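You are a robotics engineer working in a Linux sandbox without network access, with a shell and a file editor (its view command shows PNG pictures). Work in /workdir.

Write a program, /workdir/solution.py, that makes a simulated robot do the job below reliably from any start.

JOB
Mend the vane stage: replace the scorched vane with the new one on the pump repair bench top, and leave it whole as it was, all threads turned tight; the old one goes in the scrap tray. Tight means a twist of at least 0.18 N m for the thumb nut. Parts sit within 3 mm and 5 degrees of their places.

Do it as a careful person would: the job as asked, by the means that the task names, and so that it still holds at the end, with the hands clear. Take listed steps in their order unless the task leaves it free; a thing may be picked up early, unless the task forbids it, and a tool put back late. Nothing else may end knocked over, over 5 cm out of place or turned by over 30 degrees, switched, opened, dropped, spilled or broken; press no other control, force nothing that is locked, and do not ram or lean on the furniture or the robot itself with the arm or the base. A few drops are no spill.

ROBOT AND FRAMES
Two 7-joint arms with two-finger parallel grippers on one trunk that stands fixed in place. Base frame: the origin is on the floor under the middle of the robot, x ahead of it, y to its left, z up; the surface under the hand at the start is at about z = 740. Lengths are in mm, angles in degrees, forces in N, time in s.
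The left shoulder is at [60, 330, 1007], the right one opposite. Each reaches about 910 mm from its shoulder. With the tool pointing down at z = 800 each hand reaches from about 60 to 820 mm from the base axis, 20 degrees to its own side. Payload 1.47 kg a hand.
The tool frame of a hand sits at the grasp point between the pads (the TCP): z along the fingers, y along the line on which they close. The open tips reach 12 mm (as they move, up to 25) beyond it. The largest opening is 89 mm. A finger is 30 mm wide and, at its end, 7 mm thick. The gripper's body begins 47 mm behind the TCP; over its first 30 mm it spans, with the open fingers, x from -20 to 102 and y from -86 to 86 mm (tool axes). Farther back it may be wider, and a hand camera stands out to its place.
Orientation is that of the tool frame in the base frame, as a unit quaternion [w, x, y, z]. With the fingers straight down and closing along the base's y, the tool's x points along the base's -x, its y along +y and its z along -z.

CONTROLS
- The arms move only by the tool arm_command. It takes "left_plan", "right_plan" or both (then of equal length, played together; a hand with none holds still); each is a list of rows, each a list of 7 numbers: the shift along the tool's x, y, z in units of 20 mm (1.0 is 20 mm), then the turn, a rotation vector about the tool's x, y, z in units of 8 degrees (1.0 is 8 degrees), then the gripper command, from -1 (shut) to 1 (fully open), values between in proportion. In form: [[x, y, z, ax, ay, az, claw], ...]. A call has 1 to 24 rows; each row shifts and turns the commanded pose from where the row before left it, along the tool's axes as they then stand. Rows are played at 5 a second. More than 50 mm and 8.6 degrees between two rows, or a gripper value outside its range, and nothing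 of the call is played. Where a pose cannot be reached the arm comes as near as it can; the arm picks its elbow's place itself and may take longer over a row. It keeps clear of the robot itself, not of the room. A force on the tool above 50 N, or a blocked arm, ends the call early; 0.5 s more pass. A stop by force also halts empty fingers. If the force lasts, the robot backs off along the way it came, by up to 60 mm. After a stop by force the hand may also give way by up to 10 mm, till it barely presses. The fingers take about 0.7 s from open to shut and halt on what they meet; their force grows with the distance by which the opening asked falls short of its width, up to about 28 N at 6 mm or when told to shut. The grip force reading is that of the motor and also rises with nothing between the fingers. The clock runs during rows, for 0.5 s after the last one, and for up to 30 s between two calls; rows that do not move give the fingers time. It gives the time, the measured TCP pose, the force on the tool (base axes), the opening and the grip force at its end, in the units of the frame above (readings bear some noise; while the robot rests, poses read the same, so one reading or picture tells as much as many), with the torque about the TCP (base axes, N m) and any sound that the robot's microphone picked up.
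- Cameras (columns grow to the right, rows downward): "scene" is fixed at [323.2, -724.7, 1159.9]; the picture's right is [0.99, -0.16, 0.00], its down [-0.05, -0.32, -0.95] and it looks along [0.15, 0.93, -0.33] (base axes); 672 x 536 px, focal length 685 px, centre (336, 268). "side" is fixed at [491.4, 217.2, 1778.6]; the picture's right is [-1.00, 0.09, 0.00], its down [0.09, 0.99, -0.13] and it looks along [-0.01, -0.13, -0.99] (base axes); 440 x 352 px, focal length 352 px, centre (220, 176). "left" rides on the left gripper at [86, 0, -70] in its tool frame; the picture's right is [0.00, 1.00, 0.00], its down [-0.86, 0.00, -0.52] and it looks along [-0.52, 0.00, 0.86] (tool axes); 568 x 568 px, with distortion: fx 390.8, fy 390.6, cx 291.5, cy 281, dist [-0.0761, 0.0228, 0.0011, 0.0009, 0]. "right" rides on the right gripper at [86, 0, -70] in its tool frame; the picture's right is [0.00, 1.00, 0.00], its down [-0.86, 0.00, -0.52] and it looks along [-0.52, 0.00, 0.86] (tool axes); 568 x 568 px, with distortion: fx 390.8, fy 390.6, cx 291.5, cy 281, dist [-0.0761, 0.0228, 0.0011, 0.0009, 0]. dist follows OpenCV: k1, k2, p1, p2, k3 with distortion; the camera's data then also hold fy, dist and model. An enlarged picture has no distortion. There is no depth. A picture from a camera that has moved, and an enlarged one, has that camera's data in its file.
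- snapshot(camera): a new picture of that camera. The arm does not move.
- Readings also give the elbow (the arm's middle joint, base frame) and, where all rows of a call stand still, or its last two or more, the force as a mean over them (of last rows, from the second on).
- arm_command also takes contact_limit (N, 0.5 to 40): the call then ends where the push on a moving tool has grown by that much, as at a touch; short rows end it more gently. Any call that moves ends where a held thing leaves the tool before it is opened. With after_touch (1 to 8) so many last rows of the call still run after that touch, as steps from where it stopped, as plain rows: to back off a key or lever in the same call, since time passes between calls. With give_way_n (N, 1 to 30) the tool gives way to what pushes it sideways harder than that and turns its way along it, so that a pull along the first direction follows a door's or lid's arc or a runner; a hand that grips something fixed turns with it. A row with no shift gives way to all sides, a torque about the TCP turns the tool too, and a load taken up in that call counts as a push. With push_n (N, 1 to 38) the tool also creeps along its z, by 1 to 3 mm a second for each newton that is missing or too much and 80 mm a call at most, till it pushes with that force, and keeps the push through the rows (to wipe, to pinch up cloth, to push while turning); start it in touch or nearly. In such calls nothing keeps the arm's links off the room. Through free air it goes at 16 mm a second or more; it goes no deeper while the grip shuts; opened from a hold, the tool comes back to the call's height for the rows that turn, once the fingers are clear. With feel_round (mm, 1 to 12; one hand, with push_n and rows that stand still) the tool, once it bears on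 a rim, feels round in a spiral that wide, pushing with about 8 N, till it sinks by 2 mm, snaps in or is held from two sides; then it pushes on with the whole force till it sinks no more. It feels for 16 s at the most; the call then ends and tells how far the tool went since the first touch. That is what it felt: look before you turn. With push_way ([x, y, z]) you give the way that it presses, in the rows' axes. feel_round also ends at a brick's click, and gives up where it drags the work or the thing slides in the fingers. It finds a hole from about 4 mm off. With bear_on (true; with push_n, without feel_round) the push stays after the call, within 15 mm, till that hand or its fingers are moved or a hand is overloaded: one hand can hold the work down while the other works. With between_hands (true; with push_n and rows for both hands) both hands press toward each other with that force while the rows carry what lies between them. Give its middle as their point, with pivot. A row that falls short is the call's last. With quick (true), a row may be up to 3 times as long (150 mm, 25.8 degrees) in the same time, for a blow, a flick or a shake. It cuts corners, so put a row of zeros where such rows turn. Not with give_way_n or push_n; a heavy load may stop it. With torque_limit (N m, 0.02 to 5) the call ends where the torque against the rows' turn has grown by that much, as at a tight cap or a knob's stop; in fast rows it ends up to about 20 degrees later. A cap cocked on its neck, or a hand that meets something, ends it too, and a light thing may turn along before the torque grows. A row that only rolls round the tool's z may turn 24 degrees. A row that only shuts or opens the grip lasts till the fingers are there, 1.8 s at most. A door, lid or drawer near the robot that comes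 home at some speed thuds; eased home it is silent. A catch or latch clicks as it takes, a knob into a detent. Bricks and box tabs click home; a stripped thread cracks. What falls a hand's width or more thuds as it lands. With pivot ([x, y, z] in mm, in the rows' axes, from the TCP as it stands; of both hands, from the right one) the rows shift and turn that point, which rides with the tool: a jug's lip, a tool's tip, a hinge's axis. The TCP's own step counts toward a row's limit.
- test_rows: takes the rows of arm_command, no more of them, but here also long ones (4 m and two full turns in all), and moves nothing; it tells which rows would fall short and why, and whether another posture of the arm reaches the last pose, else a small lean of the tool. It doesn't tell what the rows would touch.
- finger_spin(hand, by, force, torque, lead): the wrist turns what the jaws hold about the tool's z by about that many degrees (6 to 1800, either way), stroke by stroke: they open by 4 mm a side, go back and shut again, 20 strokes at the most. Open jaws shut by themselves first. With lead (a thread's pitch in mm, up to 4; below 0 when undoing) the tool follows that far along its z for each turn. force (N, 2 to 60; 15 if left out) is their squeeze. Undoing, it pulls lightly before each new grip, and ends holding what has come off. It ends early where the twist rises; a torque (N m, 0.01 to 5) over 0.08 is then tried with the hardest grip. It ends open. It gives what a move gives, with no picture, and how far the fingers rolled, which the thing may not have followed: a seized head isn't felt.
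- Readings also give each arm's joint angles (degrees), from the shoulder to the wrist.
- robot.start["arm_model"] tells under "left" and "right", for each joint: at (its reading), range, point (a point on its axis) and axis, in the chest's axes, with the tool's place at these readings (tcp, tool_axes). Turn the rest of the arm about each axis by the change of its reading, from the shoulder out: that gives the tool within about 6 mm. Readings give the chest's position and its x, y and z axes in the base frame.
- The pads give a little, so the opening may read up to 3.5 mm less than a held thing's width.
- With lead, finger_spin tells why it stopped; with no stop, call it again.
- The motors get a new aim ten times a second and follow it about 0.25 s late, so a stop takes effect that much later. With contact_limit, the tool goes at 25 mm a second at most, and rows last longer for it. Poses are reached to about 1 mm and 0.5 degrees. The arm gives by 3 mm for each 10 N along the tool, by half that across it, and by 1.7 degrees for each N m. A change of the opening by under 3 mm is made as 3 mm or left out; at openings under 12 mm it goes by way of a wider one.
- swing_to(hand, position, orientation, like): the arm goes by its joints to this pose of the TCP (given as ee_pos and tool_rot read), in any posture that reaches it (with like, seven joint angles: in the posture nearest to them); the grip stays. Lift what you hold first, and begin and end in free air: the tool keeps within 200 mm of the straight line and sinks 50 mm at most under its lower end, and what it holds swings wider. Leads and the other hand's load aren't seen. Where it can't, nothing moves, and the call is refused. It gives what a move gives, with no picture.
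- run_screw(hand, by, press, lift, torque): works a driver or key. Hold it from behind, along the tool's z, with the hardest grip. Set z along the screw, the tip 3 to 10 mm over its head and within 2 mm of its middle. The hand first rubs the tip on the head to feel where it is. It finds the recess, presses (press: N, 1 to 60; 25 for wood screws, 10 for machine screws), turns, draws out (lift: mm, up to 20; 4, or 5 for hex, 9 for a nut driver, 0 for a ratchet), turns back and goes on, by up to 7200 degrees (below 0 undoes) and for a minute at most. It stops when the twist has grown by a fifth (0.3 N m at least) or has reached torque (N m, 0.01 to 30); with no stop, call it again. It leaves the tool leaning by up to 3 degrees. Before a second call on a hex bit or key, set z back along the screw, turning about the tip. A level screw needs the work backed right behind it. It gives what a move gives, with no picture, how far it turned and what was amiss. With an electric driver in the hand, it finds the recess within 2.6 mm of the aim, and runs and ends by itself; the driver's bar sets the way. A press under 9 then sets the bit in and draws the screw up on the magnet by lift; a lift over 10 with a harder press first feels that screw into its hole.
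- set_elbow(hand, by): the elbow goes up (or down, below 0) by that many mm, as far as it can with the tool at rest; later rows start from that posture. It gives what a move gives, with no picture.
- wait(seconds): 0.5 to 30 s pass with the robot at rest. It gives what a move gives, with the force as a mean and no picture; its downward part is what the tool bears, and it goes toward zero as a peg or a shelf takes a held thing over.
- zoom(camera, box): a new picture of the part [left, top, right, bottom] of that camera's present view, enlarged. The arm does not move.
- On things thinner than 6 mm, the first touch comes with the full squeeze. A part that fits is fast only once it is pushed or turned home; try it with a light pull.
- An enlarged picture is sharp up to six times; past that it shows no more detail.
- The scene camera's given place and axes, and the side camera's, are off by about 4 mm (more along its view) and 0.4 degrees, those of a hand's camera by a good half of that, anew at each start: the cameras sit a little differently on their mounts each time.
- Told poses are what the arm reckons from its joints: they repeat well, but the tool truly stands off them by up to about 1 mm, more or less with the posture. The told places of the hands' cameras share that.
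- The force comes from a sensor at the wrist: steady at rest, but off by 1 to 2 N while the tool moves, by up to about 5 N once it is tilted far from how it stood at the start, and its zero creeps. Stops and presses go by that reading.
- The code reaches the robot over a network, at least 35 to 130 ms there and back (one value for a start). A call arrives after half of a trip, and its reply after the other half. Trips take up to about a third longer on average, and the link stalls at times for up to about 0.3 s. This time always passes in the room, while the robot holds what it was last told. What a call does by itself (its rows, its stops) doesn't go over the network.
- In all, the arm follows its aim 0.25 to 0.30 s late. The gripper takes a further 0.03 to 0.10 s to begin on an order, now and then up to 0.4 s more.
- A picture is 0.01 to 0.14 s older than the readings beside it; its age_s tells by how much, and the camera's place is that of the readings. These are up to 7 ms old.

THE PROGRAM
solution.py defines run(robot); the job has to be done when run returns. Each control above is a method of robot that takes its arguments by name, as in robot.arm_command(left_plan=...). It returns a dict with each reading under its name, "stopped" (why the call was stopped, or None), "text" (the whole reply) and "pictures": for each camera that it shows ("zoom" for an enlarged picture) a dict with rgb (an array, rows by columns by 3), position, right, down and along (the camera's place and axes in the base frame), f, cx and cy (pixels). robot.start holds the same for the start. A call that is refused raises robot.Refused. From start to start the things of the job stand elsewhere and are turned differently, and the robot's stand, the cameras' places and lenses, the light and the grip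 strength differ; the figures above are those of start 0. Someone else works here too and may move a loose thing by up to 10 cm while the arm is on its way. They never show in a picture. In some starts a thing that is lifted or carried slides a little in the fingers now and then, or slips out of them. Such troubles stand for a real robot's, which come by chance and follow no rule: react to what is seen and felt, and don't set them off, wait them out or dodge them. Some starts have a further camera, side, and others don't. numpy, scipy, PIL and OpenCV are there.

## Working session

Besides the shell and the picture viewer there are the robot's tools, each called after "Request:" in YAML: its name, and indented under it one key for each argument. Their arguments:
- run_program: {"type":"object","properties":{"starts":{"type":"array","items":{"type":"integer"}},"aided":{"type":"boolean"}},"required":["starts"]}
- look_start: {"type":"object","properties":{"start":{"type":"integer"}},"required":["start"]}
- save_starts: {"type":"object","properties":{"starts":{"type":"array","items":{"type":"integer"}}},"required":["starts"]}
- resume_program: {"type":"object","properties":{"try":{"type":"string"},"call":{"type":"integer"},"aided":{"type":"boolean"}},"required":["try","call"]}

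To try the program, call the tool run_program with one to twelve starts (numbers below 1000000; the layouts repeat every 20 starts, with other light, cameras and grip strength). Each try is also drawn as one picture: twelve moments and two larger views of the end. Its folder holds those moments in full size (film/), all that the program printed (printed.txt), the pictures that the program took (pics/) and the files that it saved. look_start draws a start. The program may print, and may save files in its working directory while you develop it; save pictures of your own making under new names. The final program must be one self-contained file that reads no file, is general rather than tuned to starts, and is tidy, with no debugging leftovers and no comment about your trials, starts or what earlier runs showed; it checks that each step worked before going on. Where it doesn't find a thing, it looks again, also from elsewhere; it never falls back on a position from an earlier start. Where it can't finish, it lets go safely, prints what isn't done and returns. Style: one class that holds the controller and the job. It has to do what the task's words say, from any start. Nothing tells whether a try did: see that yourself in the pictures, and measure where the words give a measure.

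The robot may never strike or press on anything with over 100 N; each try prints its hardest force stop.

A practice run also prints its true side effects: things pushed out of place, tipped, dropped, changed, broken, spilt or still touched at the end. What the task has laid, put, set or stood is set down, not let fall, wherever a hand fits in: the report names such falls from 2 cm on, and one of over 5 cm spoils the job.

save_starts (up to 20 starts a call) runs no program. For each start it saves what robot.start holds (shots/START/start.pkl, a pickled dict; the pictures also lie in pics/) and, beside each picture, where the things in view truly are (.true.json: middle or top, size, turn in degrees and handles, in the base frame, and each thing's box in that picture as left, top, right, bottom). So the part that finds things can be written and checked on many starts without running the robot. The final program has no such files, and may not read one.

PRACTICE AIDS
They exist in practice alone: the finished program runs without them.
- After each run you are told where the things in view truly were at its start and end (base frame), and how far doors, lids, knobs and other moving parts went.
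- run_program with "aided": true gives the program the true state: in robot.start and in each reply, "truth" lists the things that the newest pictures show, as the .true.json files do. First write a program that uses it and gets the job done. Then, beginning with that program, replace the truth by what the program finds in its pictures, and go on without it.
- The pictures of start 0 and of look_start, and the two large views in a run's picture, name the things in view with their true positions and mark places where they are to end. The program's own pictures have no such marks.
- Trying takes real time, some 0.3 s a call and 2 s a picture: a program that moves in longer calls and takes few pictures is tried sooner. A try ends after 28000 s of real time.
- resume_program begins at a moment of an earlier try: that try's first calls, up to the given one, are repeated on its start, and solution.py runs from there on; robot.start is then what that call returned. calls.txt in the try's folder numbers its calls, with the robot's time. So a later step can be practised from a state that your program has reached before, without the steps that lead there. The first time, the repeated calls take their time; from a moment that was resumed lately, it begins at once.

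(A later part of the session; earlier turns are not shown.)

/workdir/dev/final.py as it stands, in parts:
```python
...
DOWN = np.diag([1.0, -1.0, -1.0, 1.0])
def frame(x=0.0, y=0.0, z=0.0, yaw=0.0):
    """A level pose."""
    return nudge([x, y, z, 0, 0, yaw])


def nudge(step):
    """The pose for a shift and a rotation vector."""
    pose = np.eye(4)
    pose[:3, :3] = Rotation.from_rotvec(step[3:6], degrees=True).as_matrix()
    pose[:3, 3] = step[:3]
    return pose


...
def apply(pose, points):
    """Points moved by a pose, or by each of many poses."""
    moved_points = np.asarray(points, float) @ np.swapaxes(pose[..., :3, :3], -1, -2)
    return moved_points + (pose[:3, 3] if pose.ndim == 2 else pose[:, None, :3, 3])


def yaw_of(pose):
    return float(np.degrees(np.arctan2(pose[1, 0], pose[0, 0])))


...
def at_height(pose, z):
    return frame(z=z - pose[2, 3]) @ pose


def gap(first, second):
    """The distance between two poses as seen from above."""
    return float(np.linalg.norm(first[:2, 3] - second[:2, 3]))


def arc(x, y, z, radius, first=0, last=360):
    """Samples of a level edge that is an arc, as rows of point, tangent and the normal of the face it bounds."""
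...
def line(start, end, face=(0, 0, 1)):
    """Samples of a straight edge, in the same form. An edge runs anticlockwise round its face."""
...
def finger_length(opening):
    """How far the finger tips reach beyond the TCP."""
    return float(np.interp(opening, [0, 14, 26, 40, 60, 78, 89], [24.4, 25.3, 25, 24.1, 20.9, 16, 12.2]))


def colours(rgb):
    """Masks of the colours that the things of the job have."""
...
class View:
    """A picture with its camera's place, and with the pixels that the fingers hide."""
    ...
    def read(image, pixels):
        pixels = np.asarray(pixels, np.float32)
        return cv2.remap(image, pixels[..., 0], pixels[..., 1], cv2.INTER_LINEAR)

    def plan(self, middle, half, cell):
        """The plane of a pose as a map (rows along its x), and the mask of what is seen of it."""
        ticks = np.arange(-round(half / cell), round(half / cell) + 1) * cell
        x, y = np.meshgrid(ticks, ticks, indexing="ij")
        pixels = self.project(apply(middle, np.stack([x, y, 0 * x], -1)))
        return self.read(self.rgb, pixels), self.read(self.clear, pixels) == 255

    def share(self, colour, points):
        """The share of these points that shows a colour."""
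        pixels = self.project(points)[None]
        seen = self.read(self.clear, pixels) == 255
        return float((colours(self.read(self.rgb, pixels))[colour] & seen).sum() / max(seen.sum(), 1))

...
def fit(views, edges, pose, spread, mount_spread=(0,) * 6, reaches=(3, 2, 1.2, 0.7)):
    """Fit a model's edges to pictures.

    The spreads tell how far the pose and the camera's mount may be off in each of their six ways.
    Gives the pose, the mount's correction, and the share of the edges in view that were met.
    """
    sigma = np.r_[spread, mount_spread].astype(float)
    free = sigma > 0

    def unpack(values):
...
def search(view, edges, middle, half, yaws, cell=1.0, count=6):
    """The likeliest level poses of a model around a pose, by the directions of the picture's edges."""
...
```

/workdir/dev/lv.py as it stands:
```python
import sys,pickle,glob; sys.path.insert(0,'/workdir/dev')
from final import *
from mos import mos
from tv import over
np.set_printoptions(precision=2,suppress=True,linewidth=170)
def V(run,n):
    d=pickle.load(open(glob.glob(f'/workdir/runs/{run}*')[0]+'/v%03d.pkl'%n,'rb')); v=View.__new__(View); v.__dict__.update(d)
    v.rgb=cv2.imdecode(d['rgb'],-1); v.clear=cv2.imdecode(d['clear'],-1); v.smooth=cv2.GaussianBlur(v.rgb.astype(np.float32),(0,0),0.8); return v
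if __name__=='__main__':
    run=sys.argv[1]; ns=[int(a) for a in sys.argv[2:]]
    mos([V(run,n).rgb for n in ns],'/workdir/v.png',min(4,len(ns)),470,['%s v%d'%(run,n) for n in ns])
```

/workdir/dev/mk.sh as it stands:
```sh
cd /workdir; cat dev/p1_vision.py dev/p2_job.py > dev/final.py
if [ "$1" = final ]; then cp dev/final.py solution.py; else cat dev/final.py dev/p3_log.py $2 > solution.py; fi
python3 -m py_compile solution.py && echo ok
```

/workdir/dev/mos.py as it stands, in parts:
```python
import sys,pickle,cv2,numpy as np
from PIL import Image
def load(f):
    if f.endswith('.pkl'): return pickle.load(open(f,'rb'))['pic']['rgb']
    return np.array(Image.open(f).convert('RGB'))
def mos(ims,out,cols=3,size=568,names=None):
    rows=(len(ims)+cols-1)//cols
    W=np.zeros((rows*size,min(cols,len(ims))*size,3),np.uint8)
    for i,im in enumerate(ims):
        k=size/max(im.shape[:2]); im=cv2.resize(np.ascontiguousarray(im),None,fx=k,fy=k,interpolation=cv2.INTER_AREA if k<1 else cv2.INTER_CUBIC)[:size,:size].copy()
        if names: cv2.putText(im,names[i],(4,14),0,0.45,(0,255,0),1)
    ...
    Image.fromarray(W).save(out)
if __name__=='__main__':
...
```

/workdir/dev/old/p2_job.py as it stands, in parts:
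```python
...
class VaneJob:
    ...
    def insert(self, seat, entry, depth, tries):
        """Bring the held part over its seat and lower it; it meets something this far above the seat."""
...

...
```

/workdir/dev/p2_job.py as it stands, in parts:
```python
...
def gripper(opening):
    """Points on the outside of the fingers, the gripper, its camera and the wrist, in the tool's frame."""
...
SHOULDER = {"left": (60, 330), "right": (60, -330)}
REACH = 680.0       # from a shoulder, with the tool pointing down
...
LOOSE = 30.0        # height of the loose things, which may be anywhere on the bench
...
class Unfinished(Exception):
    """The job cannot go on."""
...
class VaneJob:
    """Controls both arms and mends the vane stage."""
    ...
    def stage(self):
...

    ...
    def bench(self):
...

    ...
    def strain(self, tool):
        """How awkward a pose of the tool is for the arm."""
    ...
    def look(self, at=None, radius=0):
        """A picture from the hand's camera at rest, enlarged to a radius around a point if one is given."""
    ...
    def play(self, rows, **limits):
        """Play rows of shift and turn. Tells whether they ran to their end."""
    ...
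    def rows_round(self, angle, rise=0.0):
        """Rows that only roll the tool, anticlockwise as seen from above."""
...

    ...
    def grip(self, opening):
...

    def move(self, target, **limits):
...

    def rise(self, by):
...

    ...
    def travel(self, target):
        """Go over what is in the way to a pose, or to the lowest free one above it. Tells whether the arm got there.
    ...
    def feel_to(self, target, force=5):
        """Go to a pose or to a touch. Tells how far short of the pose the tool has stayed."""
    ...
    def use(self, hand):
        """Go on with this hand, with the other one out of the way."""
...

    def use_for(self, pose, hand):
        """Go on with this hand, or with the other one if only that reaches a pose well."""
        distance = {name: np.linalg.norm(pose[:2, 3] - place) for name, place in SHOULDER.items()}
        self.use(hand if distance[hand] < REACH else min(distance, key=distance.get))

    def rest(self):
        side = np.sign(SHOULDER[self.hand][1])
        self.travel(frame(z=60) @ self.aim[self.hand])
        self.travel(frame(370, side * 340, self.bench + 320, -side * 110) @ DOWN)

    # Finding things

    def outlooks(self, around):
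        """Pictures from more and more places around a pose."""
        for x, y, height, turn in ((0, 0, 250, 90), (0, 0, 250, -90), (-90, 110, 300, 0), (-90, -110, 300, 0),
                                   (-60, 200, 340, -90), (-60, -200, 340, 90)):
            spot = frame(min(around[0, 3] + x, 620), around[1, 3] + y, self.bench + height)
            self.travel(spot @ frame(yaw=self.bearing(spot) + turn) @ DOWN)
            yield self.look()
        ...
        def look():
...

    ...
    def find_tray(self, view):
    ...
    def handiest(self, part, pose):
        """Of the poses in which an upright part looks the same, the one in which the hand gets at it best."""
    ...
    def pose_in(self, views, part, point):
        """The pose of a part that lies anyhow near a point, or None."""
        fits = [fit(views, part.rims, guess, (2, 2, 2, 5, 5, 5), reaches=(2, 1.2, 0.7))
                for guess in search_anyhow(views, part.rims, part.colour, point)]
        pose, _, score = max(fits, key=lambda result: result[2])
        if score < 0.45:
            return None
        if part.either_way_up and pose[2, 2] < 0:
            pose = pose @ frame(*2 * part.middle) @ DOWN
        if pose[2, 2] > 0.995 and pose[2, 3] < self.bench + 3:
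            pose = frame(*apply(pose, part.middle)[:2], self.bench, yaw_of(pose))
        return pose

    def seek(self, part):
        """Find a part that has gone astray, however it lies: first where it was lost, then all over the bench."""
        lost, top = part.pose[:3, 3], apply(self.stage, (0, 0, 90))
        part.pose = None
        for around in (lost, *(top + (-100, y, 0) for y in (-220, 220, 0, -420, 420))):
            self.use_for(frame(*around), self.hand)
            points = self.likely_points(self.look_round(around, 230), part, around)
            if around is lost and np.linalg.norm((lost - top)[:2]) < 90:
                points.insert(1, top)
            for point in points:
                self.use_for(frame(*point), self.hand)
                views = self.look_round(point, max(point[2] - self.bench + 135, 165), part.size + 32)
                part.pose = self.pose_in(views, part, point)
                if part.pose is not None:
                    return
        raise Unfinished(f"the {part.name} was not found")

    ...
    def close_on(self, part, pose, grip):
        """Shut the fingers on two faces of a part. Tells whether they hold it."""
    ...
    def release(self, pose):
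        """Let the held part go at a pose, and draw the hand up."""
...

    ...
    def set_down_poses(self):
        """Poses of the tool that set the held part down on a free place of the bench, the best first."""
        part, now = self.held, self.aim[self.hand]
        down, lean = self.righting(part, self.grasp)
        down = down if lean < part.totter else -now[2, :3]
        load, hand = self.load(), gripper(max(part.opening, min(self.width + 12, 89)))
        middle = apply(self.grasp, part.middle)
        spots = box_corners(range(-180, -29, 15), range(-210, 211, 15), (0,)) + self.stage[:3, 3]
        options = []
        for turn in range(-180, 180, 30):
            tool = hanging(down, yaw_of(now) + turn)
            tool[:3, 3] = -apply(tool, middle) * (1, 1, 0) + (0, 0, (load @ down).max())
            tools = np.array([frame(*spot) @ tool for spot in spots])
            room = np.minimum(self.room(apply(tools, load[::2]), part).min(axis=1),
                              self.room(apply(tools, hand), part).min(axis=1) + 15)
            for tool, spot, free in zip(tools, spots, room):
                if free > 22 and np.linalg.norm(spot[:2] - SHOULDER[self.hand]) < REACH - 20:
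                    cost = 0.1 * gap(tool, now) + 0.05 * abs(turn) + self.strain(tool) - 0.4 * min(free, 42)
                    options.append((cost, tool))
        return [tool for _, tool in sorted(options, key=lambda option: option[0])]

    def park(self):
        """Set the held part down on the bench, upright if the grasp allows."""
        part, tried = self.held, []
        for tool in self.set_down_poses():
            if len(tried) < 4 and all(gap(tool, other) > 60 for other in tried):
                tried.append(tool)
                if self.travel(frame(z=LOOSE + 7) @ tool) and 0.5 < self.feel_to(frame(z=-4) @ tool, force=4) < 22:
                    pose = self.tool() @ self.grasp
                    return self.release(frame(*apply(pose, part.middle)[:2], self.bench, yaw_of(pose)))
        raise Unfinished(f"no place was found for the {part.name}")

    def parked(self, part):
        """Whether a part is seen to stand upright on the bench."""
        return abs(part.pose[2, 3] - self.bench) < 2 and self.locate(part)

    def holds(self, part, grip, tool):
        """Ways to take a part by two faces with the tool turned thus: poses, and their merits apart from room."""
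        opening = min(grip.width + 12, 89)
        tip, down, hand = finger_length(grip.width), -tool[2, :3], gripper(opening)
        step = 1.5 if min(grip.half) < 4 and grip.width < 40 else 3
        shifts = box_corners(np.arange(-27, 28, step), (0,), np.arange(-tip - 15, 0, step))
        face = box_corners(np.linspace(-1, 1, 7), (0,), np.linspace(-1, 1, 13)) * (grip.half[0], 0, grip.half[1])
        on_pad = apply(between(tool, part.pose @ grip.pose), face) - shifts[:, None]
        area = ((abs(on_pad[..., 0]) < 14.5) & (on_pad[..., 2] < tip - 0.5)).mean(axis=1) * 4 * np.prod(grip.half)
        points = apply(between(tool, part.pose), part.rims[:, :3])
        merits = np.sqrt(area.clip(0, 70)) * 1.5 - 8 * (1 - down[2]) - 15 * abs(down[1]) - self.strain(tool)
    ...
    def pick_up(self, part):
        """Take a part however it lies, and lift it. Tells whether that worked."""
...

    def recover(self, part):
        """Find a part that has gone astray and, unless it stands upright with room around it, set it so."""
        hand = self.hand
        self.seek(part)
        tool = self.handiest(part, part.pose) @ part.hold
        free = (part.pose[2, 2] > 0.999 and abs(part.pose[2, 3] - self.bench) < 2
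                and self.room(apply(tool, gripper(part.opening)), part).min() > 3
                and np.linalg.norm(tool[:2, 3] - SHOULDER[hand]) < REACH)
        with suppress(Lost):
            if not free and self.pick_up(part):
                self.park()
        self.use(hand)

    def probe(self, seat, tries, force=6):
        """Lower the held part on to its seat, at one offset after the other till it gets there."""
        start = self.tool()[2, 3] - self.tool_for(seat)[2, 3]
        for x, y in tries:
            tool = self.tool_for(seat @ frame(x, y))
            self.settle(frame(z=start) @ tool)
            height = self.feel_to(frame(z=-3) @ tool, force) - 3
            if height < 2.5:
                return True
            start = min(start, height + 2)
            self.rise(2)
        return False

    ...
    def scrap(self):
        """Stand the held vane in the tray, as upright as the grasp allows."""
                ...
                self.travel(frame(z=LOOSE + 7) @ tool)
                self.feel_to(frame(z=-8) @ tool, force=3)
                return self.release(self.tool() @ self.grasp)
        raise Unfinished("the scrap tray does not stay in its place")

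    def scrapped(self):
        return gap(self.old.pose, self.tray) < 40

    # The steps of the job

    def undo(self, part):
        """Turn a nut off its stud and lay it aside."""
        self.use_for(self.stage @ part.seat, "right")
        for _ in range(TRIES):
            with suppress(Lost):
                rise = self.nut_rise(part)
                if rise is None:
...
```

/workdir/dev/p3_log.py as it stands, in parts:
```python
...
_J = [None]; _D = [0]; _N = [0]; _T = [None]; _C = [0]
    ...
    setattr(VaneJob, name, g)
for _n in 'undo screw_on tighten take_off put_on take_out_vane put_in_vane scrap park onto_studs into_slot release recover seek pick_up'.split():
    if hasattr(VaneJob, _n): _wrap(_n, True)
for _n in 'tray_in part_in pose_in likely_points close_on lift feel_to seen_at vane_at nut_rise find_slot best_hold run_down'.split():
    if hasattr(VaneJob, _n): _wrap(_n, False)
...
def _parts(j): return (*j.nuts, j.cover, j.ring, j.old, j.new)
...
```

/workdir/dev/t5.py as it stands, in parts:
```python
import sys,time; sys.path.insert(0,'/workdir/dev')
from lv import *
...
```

```bash
cd /workdir; awk '$1>=140&&$1<=215 || $1>380' runs/022_start9/log.txt | cut -c1-160 | head -90
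```

```text
 147.8  close_on thumb nut <544.9 -149.5 829.0 y139.4> grip25 = True at <544.9 -148.6 857.9 y139.3> F [-1.2, 2.4, -0.3] w 25.3
 148.7   feel_to <544.9 -149.5 865.5 y139.4> 6 = -0.25 at <545.4 -149.4 865.8 y139.1> F [-0.3, 0.1, -0.7] w 25.3
 148.7  lift = True
 148.7  > park right
 148.7   # stopped in row 7 (right hand): the held thing left  F [0.0, 0.2, -0.1] w 0.0 [435.1, -144.0, 814.6] J [72.9, 8.1, -46.2, 138.4, 9.7, 36.8, -120.0]
 151.4  ! park Lost 
 155.6  nut_rise thumb nut = None
 155.6  > recover right thumb nut
 155.6   > seek right thumb nut
 172.7    likely_points (v16,v17,v18,v19) thumb nut [ 435.44 -144.5   785.7 ] = ([ 462.44 -141.5   746.  ],[600.44 164.5  794.  ],[597.44 122.5  786.  ])
 191.5    pose_in (v20,v21,v22,v23) thumb nut [ 462.44 -141.5   746.  ] = <463.5 -142.3 740.0 y-73.4>
 191.5   > pick_up right thumb nut
 191.5    best_hold thumb nut = (grip25,<468.3 -142.2 769.5 y1.6 t14.8,0.4>)
 202.8    feel_to <456.6 -142.5 813.0 y1.6 t14.8,0.4> = 0.64 at <457.0 -143.0 812.7 y1.8 t14.8,0.6> F [0.0, -0.1, -0.1] w 37.1
 207.2    feel_to <468.8 -142.2 767.6 y1.6 t14.8,0.4> = 1.45 at <468.8 -142.3 769.1 y1.3 t14.9,0.4> F [0.1, 0.1, 3.3] w 37.1
 209.3    close_on thumb nut <463.5 -142.3 740.0 y-73.4> grip25 = True at <468.6 -142.3 769.6 y0.8 t15.0,0.3> F [1.3, 0.3, 2.2] w 25.9
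 211.0     feel_to <461.8 -142.5 795.9 y1.3 t14.9,0.4> 14 = 0.64 at <461.0 -142.5 795.0 y0.8 t14.9,0.3> F [0.1, -0.3, -0.7] w 25.9
 211.0    lift = True
 211.0   pick_up = True
 211.0   > park right
 384.1  feel_to <545.1 -99.7 812.0 y89.8> = 0.21 at <545.2 -100.1 812.2 y89.7> F [0.0, 0.0, 0.1] w 88.8
 386.4  close_on stator ring <545.1 -99.7 786.0 y89.8> grip78 = True at <545.1 -100.2 812.2 y89.7> F [0.1, 0.1, 0.0] w 78.1
 386.4    # stopped in row 1 (right hand): the held thing left  F [-0.2, 0.1, -0.5] w 67.5 [544.6, -99.8, 845.5] J [14.2, 21.2, 12.2, 111.0, -6.1, 48.4, -60.0]
 388.5   ! feel_to Lost 
 388.5  ! lift Lost 
 392.4  part_in v41 stator ring <544.7 -99.2 819.3 y89.8> 15 = None
 392.4  > recover right stator ring
 392.4   > seek right stator ring
 410.0    likely_points (v42,v43,v44,v45) stator ring [544.72 -99.24 819.29] = ([544.72 -99.24 810.  ],[ 544.72 -180.24  794.  ],[544.72 -18.24 802.  ])
 428.6    pose_in (v46,v47,v48,v49) stator ring [544.72 -99.24 810.  ] = <545.2 -99.3 786.0 y-90.4>
 428.6   > pick_up right stator ring
 428.6    best_hold stator ring = (grip78,<536.4 -111.4 802.0 y53.6>)
 436.5    feel_to <536.6 -111.5 847.0 y53.6> = 0.78 at <536.7 -111.3 847.8 y53.8 t-0.4,0.0> F [-0.3, 0.1, -0.3] w 88.8
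 439.9    feel_to <536.4 -111.4 800.0 y53.6> = 0.51 at <536.2 -111.6 800.5 y53.8 t-0.4,0.0> F [-0.1, 0.2, -0.3] w 88.8
 442.2    close_on stator ring <545.2 -99.3 786.0 y-90.4> grip78 = True at <536.3 -111.6 803.0 y53.8 t-0.3,-0.0> F [-0.8, 0.1, 2.4] w 77.6
 444.2     feel_to <536.2 -111.6 836.3 y53.8 t-0.4,0.0> 14 = -1.09 at <536.0 -112.1 837.4 y53.7 t-0.3,-0.0> F [-0.1, 0.2, -2.5] w 77.6
 444.2    lift = True
 444.2   pick_up = True
 444.2   > park right
 444.2    # stopped in row 6 (right hand): the held thing left  F [0.0, 0.0, -0.1] w 0.0 [506.9, -213.8, 860.6] J [8.0, 7.0, 6.6, 127.4, -1.1, 45.9, -20.8]
 447.1   ! park Lost 
 451.6  part_in v50 stator ring <519.2 -204.8 843.6 y-108.1> 15 = None
 451.6  > recover right stator ring
 451.6   > seek right stator ring
 469.2    likely_points (v51,v52,v53,v54) stator ring [ 519.17 -204.84  843.58] = ([ 546.17 -180.84  778.  ],[ 570.17 -102.84  818.  ],[ 627.17 -162.84  746.  ]
 487.6    pose_in (v55,v56,v57,v58) stator ring [ 546.17 -180.84  778.  ] = <549.2 -151.7 793.4 y65.0 t3.9,-37.9>
 487.6   > pick_up right stator ring
 487.6    best_hold stator ring = (grip78,<551.5 -180.2 816.1 y90.3 t-4.2,14.7>)
 494.6    feel_to <554.8 -191.8 859.5 y90.3 t-4.2,14.7> = 0.39 at <554.9 -192.1 859.7 y90.3 t-4.0,14.7> F [-0.1, -0.1, -0.4] w 88.8
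 497.9    feel_to <551.3 -179.7 814.2 y90.3 t-4.2,14.7> = -0.06 at <551.3 -179.8 814.1 y90.3 t-4.0,14.7> F [-0.2, -0.2, -0.2] w 88.8
 499.7    close_on stator ring <549.2 -151.7 793.4 y65.0 t3.9,-37.9> grip78 = True at <551.1 -179.8 814.3 y90.3 t-4.2,14.7> F [0.0, 0.0, -0.1] w 78.1
 501.4     feel_to <553.3 -186.8 840.6 y90.3 t-4.2,14.7> 14 = -0.22 at <552.7 -186.9 840.8 y90.4 t-4.2,14.5> F [-0.1, 0.0, -2.6] w 78.1
 501.4    lift = True
 501.4   pick_up = True
 501.4   > park right
 509.6    feel_to <508.8 -268.1 770.4 y30.3 t-22.1,-12.9> = 4.75 at <508.9 -267.9 775.1 y30.0 t-22.1,-13.0> F [-0.4, 0.4, -2.3] w 78.1
 509.6    > release right <515.2 -264.4 740.0 y12.0>
 514.6  part_in v59 stator ring <515.2 -264.4 740.0 y12.0> 15 = <516.2 -264.9 740.0 y12.0>
 514.6 > take_out_vane right
 530.3  find_slot scorched vane = <545.7 -121.4 785.6 y90.1>
 532.3  vane_at scorched vane <545.7 -121.4 785.6 y90.1> = <546.2 -120.9 785.6 y90.6>
 538.7  feel_to <546.1 -117.7 835.9 y-89.4 t0.4,-40.5> = 0.07 at <545.9 -117.5 836.0 y-88.8 t0.8,-40.7> F [1.9, -2.1, -1.2] w 20.3
 540.5  close_on scorched vane <546.2 -120.9 785.6 y90.6> grip6 = True at <545.9 -117.6 836.4 y-88.9 t0.9,-40.7> F [2.2, -2.2, -0.6] w 6.1
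 542.5   feel_to <546.1 -117.7 869.3 y-89.4 t0.4,-40.5> 14 = 0.06 at <546.1 -117.3 869.2 y-88.8 t0.8,-40.7> F [1.9, -2.3, -1.4] w 6.1
 542.5  lift = True
 542.5  > scrap left
 547.8   TRUE scorched vane [  1.   -3.3 -36.2] -89.0 0 [853.0, 882.0]
 547.8   tray_in v63 <561.6 198.7 739.6 y80.5> = None
 556.2   TRUE scorched vane [ -4.9 -23.2 -26.8] 75.0 46 [945.0, 978.0]
 556.2   tray_in v64 <561.6 198.7 739.6 y80.5> = <568.0 200.8 739.6 y80.3>
 566.9   feel_to <561.6 201.9 786.2 y-90.0 t-0.0,-40.7> = 7.95 at <559.1 201.4 794.0 y-89.8 t0.2,-40.8> F [1.6, -2.2, -0.5] w 6.1
 566.9   > release left <559.2 198.0 743.2 y90.3>
 569.0 > put_in_vane left
 580.8  find_slot new vane = <545.0 -121.5 786.0 y90.0>
 584.3  part_in v67 new vane <604.5 -348.5 744.0 y91.2> 15 = <605.7 -349.6 744.0 y90.1>
 591.1  feel_to <605.7 -358.0 795.3 y90.1 t-0.1,31.2> = -0.23 at <605.1 -358.4 795.1 y89.9 t-0.2,31.2> F [-0.2, -0.2, 0.1] w 19.5
 594.0  close_on new vane <605.7 -349.6 744.0 y90.1> grip6 = True at <606.0 -357.8 795.3 y90.0 t-0.1,31.3> F [0.0, -0.3, 0.0] w 6.1
 596.2   feel_to <605.8 -380.5 829.9 y90.1 t-0.1,31.2> 14 = -0.40 at <606.6 -380.5 830.4 y90.0 t-0.1,31.3> F [-0.1, -0.2, -0.2] w 6.1
 596.2  lift = True
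 596.2  > into_slot right <545.0 -121.5 786.0 y90.0>
 605.3   feel_to <545.0 -129.7 834.3 y90.0 t0.0,31.3> 3 = 2.89 at <545.6 -129.6 837.2 y89.9 t-0.2,31.2> F [-0.1, -0.2, 0.1] w 6.1
 605.3   > release right <545.0 -121.5 786.0 y90.0>
 610.5  vane_at new vane <545.0 -121.5 786.0 y90.0> = <545.1 -121.7 786.0 y90.5>
```

```bash
cd /workdir; python3 - <<'E'
import json,glob,sys
sys.path.insert(0,'dev')
from mos import mos
import numpy as np
from PIL import Image
N={}
for s in range(20):
    for f in glob.glob(f'shots/{s}/pics/*.true.json'):
        d=json.load(open(f)); d=d if isinstance(d,list) else d.get('things',d)
        for t in d:
            if 'centre' in t and not any(k in t['name'] for k in ('vane','nut','cover','ring','scrap')) or 'binder' in t['name']: N.setdefault(t['name'],set()).add(tuple(int(x) for x in t['centre']))
for k,v in N.items(): print(k,sorted(v))
fs=[f for s in range(20) for f in glob.glob(f'shots/{s}/pics/*side.png')][:4]+[glob.glob(f'shots/{s}/pics/*scene.png')[0] for s in (17,9,14,18)]
mos([np.array(Image.open(f).convert('RGB')) for f in fs],'v.png',4,400,[f.split('/')[1] for f in fs])
E
```

```text
(no output)
```

View /workdir/v.png

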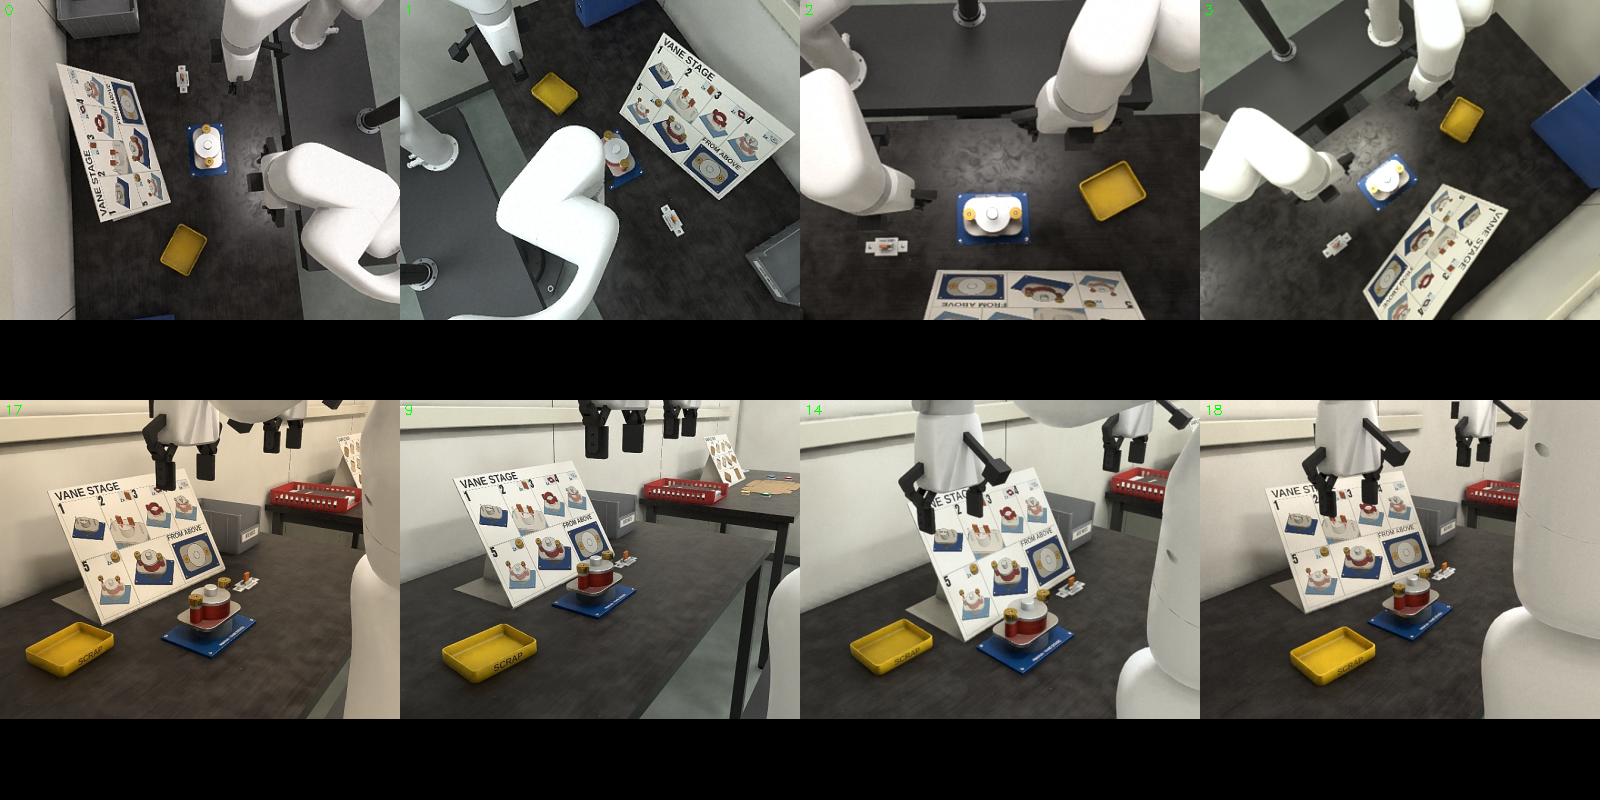

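```bash
cd /workdir; cat > /tmp/pl.py <<'E'
import sys,pickle; sys.path.insert(0,'/workdir/dev')
from final import *
from mos import mos
ims=[];nm=[]
for s,c in ((3,'side'),(1,'side'),(0,'scene'),(4,'scene'),(5,'scene'),(9,'scene')):
    st=pickle.load(open(f'/workdir/shots/{s}/start.pkl','rb'))
    v=View(st['pictures'][c],np.eye(4),frame(z=-5000),89)
    im,seen=v.plan(frame(500,300,740),700,3); im=im[::-1,::-1].copy()
    for y in range(-400,1001,200):
        j=int((1000-y)/3); cv2.line(im,(j,0),(j,470),(0,255,0),1); cv2.putText(im,str(y),(j+2,460),0,.4,(0,255,0))
    ims.append(im); nm.append(f'{s} {c}')
mos(ims,'/workdir/v.png',3,467,nm)
E
python3 /tmp/pl.py
```

```text
(no output)
```

View /workdir/v.png

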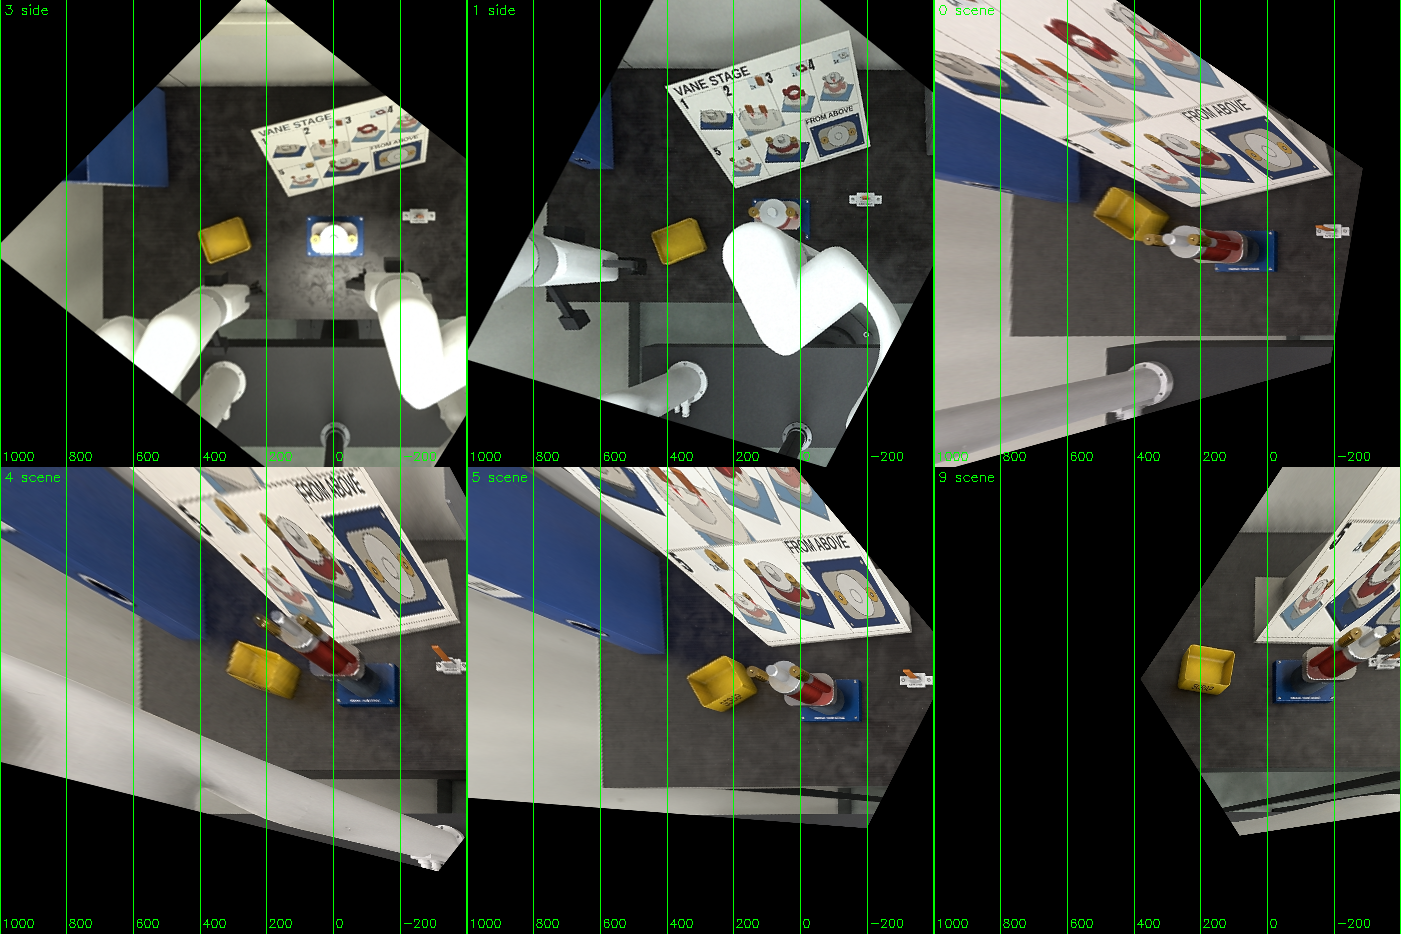

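```bash
cd /workdir; python3 dev/lv.py 022_start7 26 27 28 33
```

```text
(no output)
```

View /workdir/v.png

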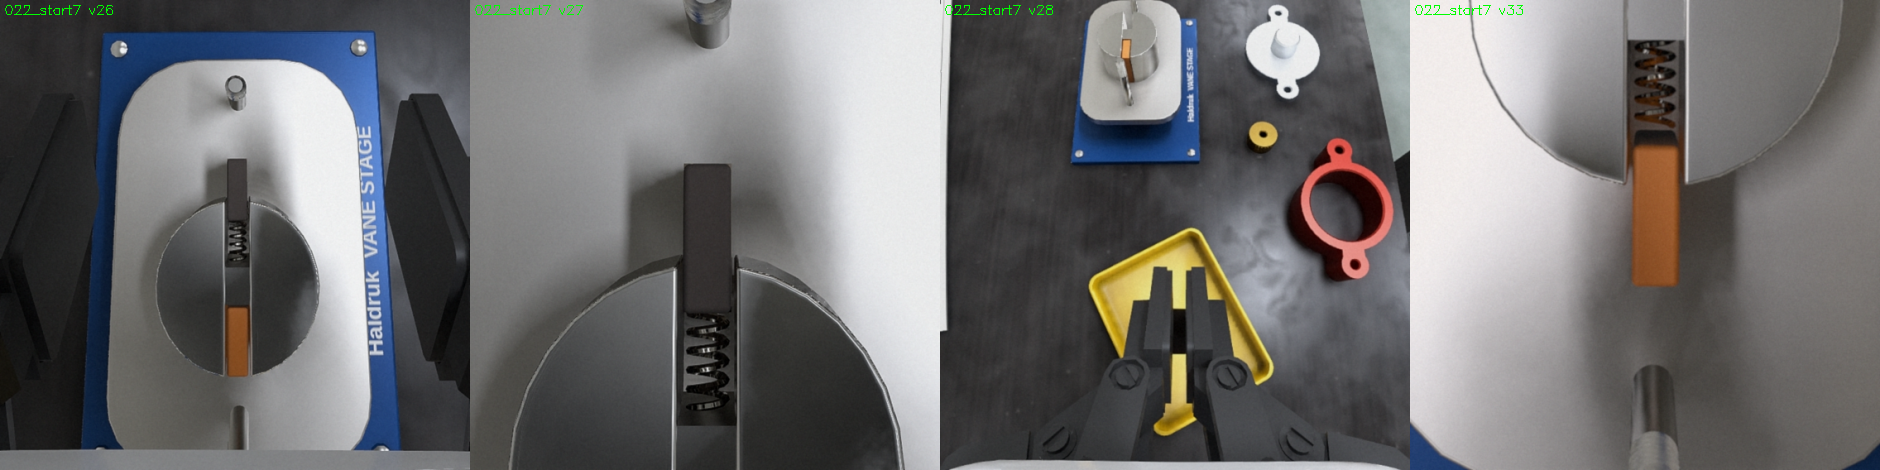

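```bash
cd /workdir; for f in runs/01[5-9]*/log.txt runs/02*/log.txt; do awk -v f=$f '/close_on|  take |^ *[0-9.]+ +take /{p=$3" "$4; t=$1} /held thing left/{if(p!=q||t!=u)printf "%s:%s(+%.0fs) ", substr(f,6,11), p, $1-t; q=p;u=t}' $f; done; echo; grep -c "close_on.*True" runs/02[02]*/log.txt
```

```text
018_start0/:end cover(+0s) 018_start4/:new vane(+1s) 018_start5/:thumb nut(+1s) 018_start5/:thumb nut(+1s) 020_start0/:new vane(+1s) 020_start0/:stator ring(+1s) 020_start0/:stator ring(+1s) 020_start3/:stator ring(+0s) 022_start17:thumb nut(+1s) 022_start9/:thumb nut(+1s) 022_start9/:stator ring(+0s) 022_start9/:stator ring(+2s) 
runs/020_start0/log.txt:23
runs/020_start3/log.txt:13
runs/020_start4/log.txt:14
runs/020_start5/log.txt:11
runs/022_start17/log.txt:4
runs/022_start18/log.txt:6
runs/022_start7/log.txt:7
runs/022_start9/log.txt:9
```

```bash
cd /workdir; cat > dev/ed.py <<'E'
class Ed:
    def __init__(s,p='/workdir/dev/p2_job.py'): s.p=p; s.s=open(p).read()
    def rep(s,a,b,n=1):
        assert s.s.count(a)==n,(a,s.s.count(a)); s.s=s.s.replace(a,b)
    def span(s,a,b,new):
        i=s.s.index(a); j=s.s.index(b,i); s.s=s.s[:i]+new+s.s[j:]
    def save(s): open(s.p,'w').write(s.s)
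E
python3 - <<'E'
import sys; sys.path.insert(0,'/workdir/dev')
from ed import Ed
e=Ed()
e.span("    def use_for(self","    # Finding things",'''    def rest_pose(self, hand):
        side = np.sign(SHOULDER[hand][1])
        out = np.clip(side * self.stage[1, 3] + 460, 360, 500)
        return frame(350, side * out, self.bench + 330, -side * 90) @ DOWN

    def within_reach(self, pose, hand):
        """Whether a hand gets to a pose well, and clear of the other one at rest."""
        other = "left" if hand == "right" else "right"
        return np.linalg.norm(pose[:2, 3] - SHOULDER[hand]) < REACH and gap(pose, self.rest_pose(other)) > 230

    def use_for(self, pose, hand):
        """Go on with this hand, or with the nearer one if a pose is out of its reach."""
        nearer = min(SHOULDER, key=lambda name: np.linalg.norm(pose[:2, 3] - SHOULDER[name]))
        self.use(hand if self.within_reach(pose, hand) else nearer)

    def rest(self):
        pose = self.rest_pose(self.hand)
        self.travel(frame(z=60) @ self.aim[self.hand])
        if not self.travel(pose):
            self.travel(at_height(pose, self.aim[self.hand][2, 3]))
            self.travel(pose)

''')
e.rep('''                if free > 22 and np.linalg.norm(spot[:2] - SHOULDER[self.hand]) < REACH - 20:''',
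      '''                if free > 22 and self.within_reach(frame(*spot), self.hand):''')
e.rep('''            for tool, spot, free in zip(tools, spots, room):''','''            for tool, spot, free in zip(tools, spots, room):''')
e.span("    def park(self","    def parked(",'''    def park(self):
        """Set the held part down on the bench, upright if the grasp allows."""
        part, tried = self.held, []
        for tool in self.set_down_poses():
            if len(tried) < 4 and all(gap(tool, other) > 60 for other in tried):
                tried.append(tool)
                if self.travel(frame(z=LOOSE + 7) @ tool) and 0.5 < self.feel_to(frame(z=-4) @ tool, force=4) < 22:
                    return self.release(self.settled(part, self.tool() @ self.grasp, part.totter))
        raise Unfinished(f"no place was found for the {part.name}")

    def settled(self, part, pose, lean):
        """A part's pose with its z upward if it is the same either way up, and level if it stands on the bench."""
        if part.either_way_up and pose[2, 2] < 0:
            pose = pose @ frame(*2 * part.middle) @ DOWN
        if pose[2, 2] > np.cos(np.radians(lean)) and apply(pose, part.rims[:, :3])[:, 2].min() < self.bench + 3.5:
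            pose = frame(*apply(pose, part.middle)[:2], self.bench, yaw_of(pose))
        return pose

''')
e.span("        if score < 0.45:\n            return None\n        if part.either","    def seek(",'''        return self.settled(part, pose, 6) if score > 0.45 else None

''')
e.span("    def recover(self","    def probe(",'''    def turn_over(self, part):
        """Take the cover by its rim as it lies on its knob, roll it over and lay it down. Tells whether there was room."""
        middle, hand = apply(part.pose, part.middle), gripper(24)
        options = []
        for turn in (60, 75, 90, 105, 120, 240, 255, 270, 285, 300):
            for side in (-1, 1):
                tool = (frame(*middle[:2], self.bench, yaw_of(part.pose) + turn) @ frame(-21.8, 0, 17.1) @ DOWN
                        @ nudge([0, 0, 0, 0, 55, 0]) @ frame(z=-finger_length(24), yaw=90 * side))
                rolled = frame(z=40) @ tool @ frame(yaw=180)
                room = min(self.room(apply(pose, hand), part).min() for pose in (tool, tool @ frame(z=-30), rolled))
                if room > 8:
                    options.append((self.strain(tool) + self.strain(rolled) - 0.2 * min(room, 30), side, tool))
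        if not options or abs(middle[2] - self.bench - 20.5) > 3:
            return False
        _, side, tool = min(options, key=lambda option: option[0])
        self.grip(24)
        before = tool @ frame(z=-30)
        if not self.travel(frame(z=60) @ before) or self.feel_to(before) > 3 or self.feel_to(tool, force=4) > 5:
            return False
        self.grip(0)
        upward = tool[:3, 1] * np.sign(tool[2, 1])
        self.move(frame(*24 * upward) @ tool)
        self.rise(40)
        self.play(self.rows_round(180 * side))
        self.feel_to(frame(z=-60) @ self.aim[self.hand], force=3)
        self.grip(24)
        self.move(self.aim[self.hand] @ frame(z=-50))
        part.pose = frame(*apply(tool, (0, 0, 48))[:2], self.bench, yaw_of(part.pose))
        return True

    def recover(self, part):
        """Find a part that has gone astray and, unless it stands upright with room around it, set it so."""
        hand = self.hand
        self.seek(part)
        tool = self.handiest(part, part.pose) @ part.hold
        ready = (part.pose[2, 2] > 0.999 and self.within_reach(part.pose, hand)
                 and self.room(apply(tool, gripper(part.opening)), part).min() > 3)
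        with suppress(Lost):
            if not (ready or part.pose[2, 2] < -0.98 and self.turn_over(part)) and self.pick_up(part):
                self.park()
        self.use(hand)

''')
e.span("            self.travel(frame(z=LOOSE + 7) @ tool)\n            self.travel(frame(z=110)","    # The steps",'''            self.travel(frame(z=LOOSE + 7) @ tool)
            if self.look().share("yellow", apply(tray, arc(0, 0, 4, 35)[:, :3])) > 0.7:
                self.feel_to(frame(z=-8) @ tool, force=3)
                return self.release(self.tool() @ self.grasp)
            self.find_tray(self.look())
        raise Unfinished("the scrap tray does not stay in its place")

    def scrapped(self):
        """Whether something as dark and as large as the scorched vane is seen in the tray."""
        if gap(self.old.pose, self.tray) > 120:
            return False
        self.travel(frame(z=60) @ self.aim[self.hand])
        self.grip(89)
        self.travel(frame(*self.tray[:2, 3], self.bench + 190, yaw_of(self.aim[self.hand])) @ DOWN)
        self.find_tray(self.look())
        image, seen = self.look(apply(self.tray, (0, 0, 10)), 85).plan(self.tray @ frame(z=20), 56, 1)
        return (colours(image)["dark"] & seen)[:, 15:-15].sum() > 70

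''')
e.save()
e=Ed('/workdir/dev/p3_log.py'); e.rep("seek pick_up'","seek pick_up turn_over'"); e.rep("seen_at vane_at","scrapped seen_at vane_at"); e.save()
E
sh dev/mk.sh; grep -h "CASE" runs/019*/log.txt -H | cut -c10-150
```

```text
ok
start6/log.txt: 179.8 CASE thumb nut views 16 rel [-0.09 48.57 90.1 ] tilt 0 yaw -90.0 [83.1 97.1]
start6/log.txt: 296.6 CASE thumb nut views 25 rel [ 10.91 109.57   7.1 ] tilt 180 yaw 147.0 [ 0.1 14.1]
start6/log.txt: 346.8 CASE end cover views 34 rel [-137.09   -2.43   12.1 ] tilt 180 yaw -73.0 [ 0.1 24.1]
start6/log.txt: 398.6 CASE stator ring views 43 rel [-1.09 62.57 66.1 ] tilt 40 yaw -149.0 [ 10.1 121.1]
start6/log.txt: 456.0 CASE scorched vane views 52 rel [92.32 34.03  3.8 ] tilt 90 yaw 131.0 [0.8 6.8]
start6/log.txt: 512.5 CASE new vane views 61 rel [  38.91 -171.43   14.1 ] tilt 0 yaw -90.0 [ 0.1 29.1]
start7/log.txt: 180.5 CASE thumb nut views 15 rel [ -16.63 -115.06    7.  ] tilt 0 yaw 118.0 [ 0. 14.]
start7/log.txt: 300.1 CASE thumb nut views 24 rel [-0.2  49.89 96.1 ] tilt 0 yaw 136.0 [ 89.1 103.1]
start7/log.txt: 360.6 CASE end cover views 33 rel [-17.63  -5.06  88.  ] tilt 0 yaw -91.0 [ 76. 100.]
start8/log.txt: 177.3 CASE thumb nut views 16 rel [ -6.96 -95.19  11.2 ] tilt 22 yaw 139.0 [-1.8 24.2]
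start8/log.txt: 290.8 CASE thumb nut views 25 rel [-21.96 138.81   7.2 ] tilt 180 yaw -87.0 [ 0.2 14.2]
start8/log.txt: 339.8 CASE end cover views 34 rel [-24.96   0.81  88.2 ] tilt 0 yaw -90.0 [ 76.2 100.2]
start8/log.txt: 384.0 CASE stator ring views 43 rel [ 1.04  0.81 61.2 ] tilt 0 yaw -90.0 [46.2 76.2]
start9/log.txt: 176.0 CASE thumb nut views 15 rel [ -18.98 -211.52    6.8 ] tilt 0 yaw 109.0 [-0.2 13.8]
start9/log.txt: 295.5 CASE thumb nut views 24 rel [-61.98 185.48   6.8 ] tilt 0 yaw 154.0 [-0.2 13.8]
start9/log.txt: 346.7 CASE end cover views 33 rel [-144.98  -23.52   11.8 ] tilt 180 yaw -76.0 [-0.2 23.8]
start9/log.txt: 397.2 CASE stator ring views 42 rel [-154.98   62.48   14.8 ] tilt 180 yaw -37.0 [-0.2 29.8]
start9/log.txt: 454.9 CASE scorched vane views 51 rel [ 15.21 -41.99  49.5 ] tilt 90 yaw 13.0 [46.5 52.5]
start9/log.txt: 510.6 CASE new vane views 60 rel [  34.02 -139.52   13.8 ] tilt 0 yaw -89.0 [-0.2 28.8]
```

```bash
cd /workdir; cat > dev/e5.py <<'E'

def _case(robot):
    import glob, re
    t = robot.start['time_s']
    for f in glob.glob('/workdir/runs/%s*/log.txt' % _CASES):
        L = open(f).read().split('\n')
        for l in L:
            if 'CASE' in l and abs(float(l.split()[0]) - t) < 0.25:
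                d = f[:-8]; n0 = int(re.search(r'views (\d+)', l).group(1)); s = d.split('start')[-1]
                c = pickle.load(open(d + '/case%03d.pkl' % n0, 'rb')); v = pickle.load(open(d + '/v%03d.pkl' % (n0 + 7), 'rb'))
                st = robot.start; robot.start = pickle.load(open('/workdir/shots/%s/start.pkl' % s, 'rb'))
                job = VaneJob(robot); _J[0] = job; job.state = st; job.aim = {h: job.tool(h) for h in SHOULDER}; job.hand = v['hand']
                for h, m in zip(('left', 'right'), [x for x in L if 'mount' in x]):
                    job.mount[h] = nudge(np.array(m.split('mount')[1].strip(' []').split(), float))
                    q = re.search(r'<(\S+) (\S+) (\S+) y(\S+)>', m).groups(); job.stages[h] = frame(*map(float, q))
                job.tray, job.holder = v['tray'], v['holder']
                for p, q in zip(_parts(job), v['poses']): p.pose = q
                part = [p for p in _parts(job) if p.name == c['name'] and p.pose is None][0]
                part.pose = frame(*c['truth']['centre'])
                return job, part
_CASES = '019'
def _run(robot):
    job, part = _case(robot)
    job.look_round = lambda point, height, radius=0, f=job.look_round: f(point, height, radius)
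    for _ in range(4):
        if part is job.old:
            with suppress(Lost):
                job.seek(part)
                if job.pick_up(part): job.scrap()
            if job.scrapped(): break
        else:
            job.recover(part)
            if job.parked(part): break
    else: print('Not done')
E
sh dev/mk.sh dev dev/e5.py; for s in 6 7 8 9; do grep CASE runs/019_start$s/log.txt | while read t a b c rest; do echo -n "$s $b $c $t call "; awk -v t=$t '$2<=t+0.05{n=$1} END{print n}' runs/019_start$s/calls.txt; done; done | tr '\n' ';'
```

```text
ok
6 thumb nut 179.8 call 115;6 thumb nut 296.6 call 177;6 end cover 346.8 call 217;6 stator ring 398.6 call 257;6 scorched vane 456.0 call 300;6 new vane 512.5 call 343;7 thumb nut 180.5 call 112;7 thumb nut 300.1 call 174;7 end cover 360.6 call 219;8 thumb nut 177.3 call 115;8 thumb nut 290.8 call 178;8 end cover 339.8 call 219;8 stator ring 384.0 call 257;9 thumb nut 176.0 call 110;9 thumb nut 295.5 call 174;9 end cover 346.7 call 216;9 stator ring 397.2 call 257;9 scorched vane 454.9 call 302;9 new vane 510.6 call 344;
```

Request:
resume_program:
  try: "019_start6"
  call: 217
  aided: true

```text
start 6: the program ran to its end; ended at 1529 s after 835 calls; force stops 0; side effects: none; picture: runs/023_start6/film.png
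truly, at the start (base frame, mm): vane middle [556.0, -300.0, 758.0], turned -90.0 degrees; stator ring middle [496.0, -50.0, 801.0], turned -90.0 degrees; end cover middle [496.0, -50.0, 828.0], turned -90.0 degrees; thumb nut middle [496.0, 0.0, 830.0], turned -90.0 degrees; thumb nut middle [496.0, -100.0, 830.0], turned -90.0 degrees; scrap top [620.0, 261.0, 744.0], turned -68.0 degrees; scrap tray middle [620.0, 261.0, 752.0], turned -68.0 degrees
truly, at the end (base frame, mm): vane middle [556.0, -300.0, 758.0], turned -90.0 degrees; vane middle [496.0, -29.0, 800.0], turned -90.0 degrees; stator ring middle [496.0, -50.0, 801.0], turned -90.0 degrees; end cover middle [359.0, -53.0, 752.0], turned -73.0 degrees; thumb nut middle [507.0, 61.0, 747.0], turned 147.0 degrees; thumb nut middle [448.0, -380.0, 752.0], turned -121.0 degrees; scorched vane middle [496.0, -71.0, 800.0], turned -90.0 degrees; scrap top [620.0, 261.0, 744.0], turned -68.0 degrees; scrap tray middle [620.0, 261.0, 752.0], turned -68.0 degrees
Not done
end t 1529.1 real 491
```

Request:
resume_program:
  try: "019_start9"
  call: 216
  aided: true

```text
start 9: the program ran to its end; ended at 418 s after 47 calls; force stops 0; side effects: none; picture: runs/024_start9/film.png
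truly, at the start (base frame, mm): vane middle [606.0, -350.0, 758.0], turned -90.0 degrees; stator ring middle [546.0, -100.0, 801.0], turned -90.0 degrees; end cover middle [546.0, -100.0, 828.0], turned -90.0 degrees; thumb nut middle [546.0, -50.0, 830.0], turned -90.0 degrees; thumb nut middle [546.0, -150.0, 830.0], turned -90.0 degrees; scrap top [568.0, 200.0, 744.0], turned -100.0 degrees; scrap tray middle [568.0, 200.0, 752.0], turned -100.0 degrees; vane stage leaflet middle [756.0, -170.0, 873.0], turned -91.0 degrees
truly, at the end (base frame, mm): vane middle [606.0, -350.0, 758.0], turned -90.0 degrees; stator ring middle [546.0, -100.0, 801.0], turned -90.0 degrees; end cover middle [409.0, -129.0, 752.0], turned 49.0 degrees; thumb nut middle [483.0, 86.0, 747.0], turned 154.0 degrees; thumb nut middle [526.0, -311.0, 747.0], turned 109.0 degrees; scorched vane middle [546.0, -121.0, 800.0], turned -90.0 degrees; scrap top [568.0, 200.0, 744.0], turned -100.0 degrees; vane stage leaflet middle [756.0, -170.0, 873.0], turned -91.0 degrees; scrap tray middle [568.0, 200.0, 752.0], turned -100.0 degrees

end t 417.9 real 32
```

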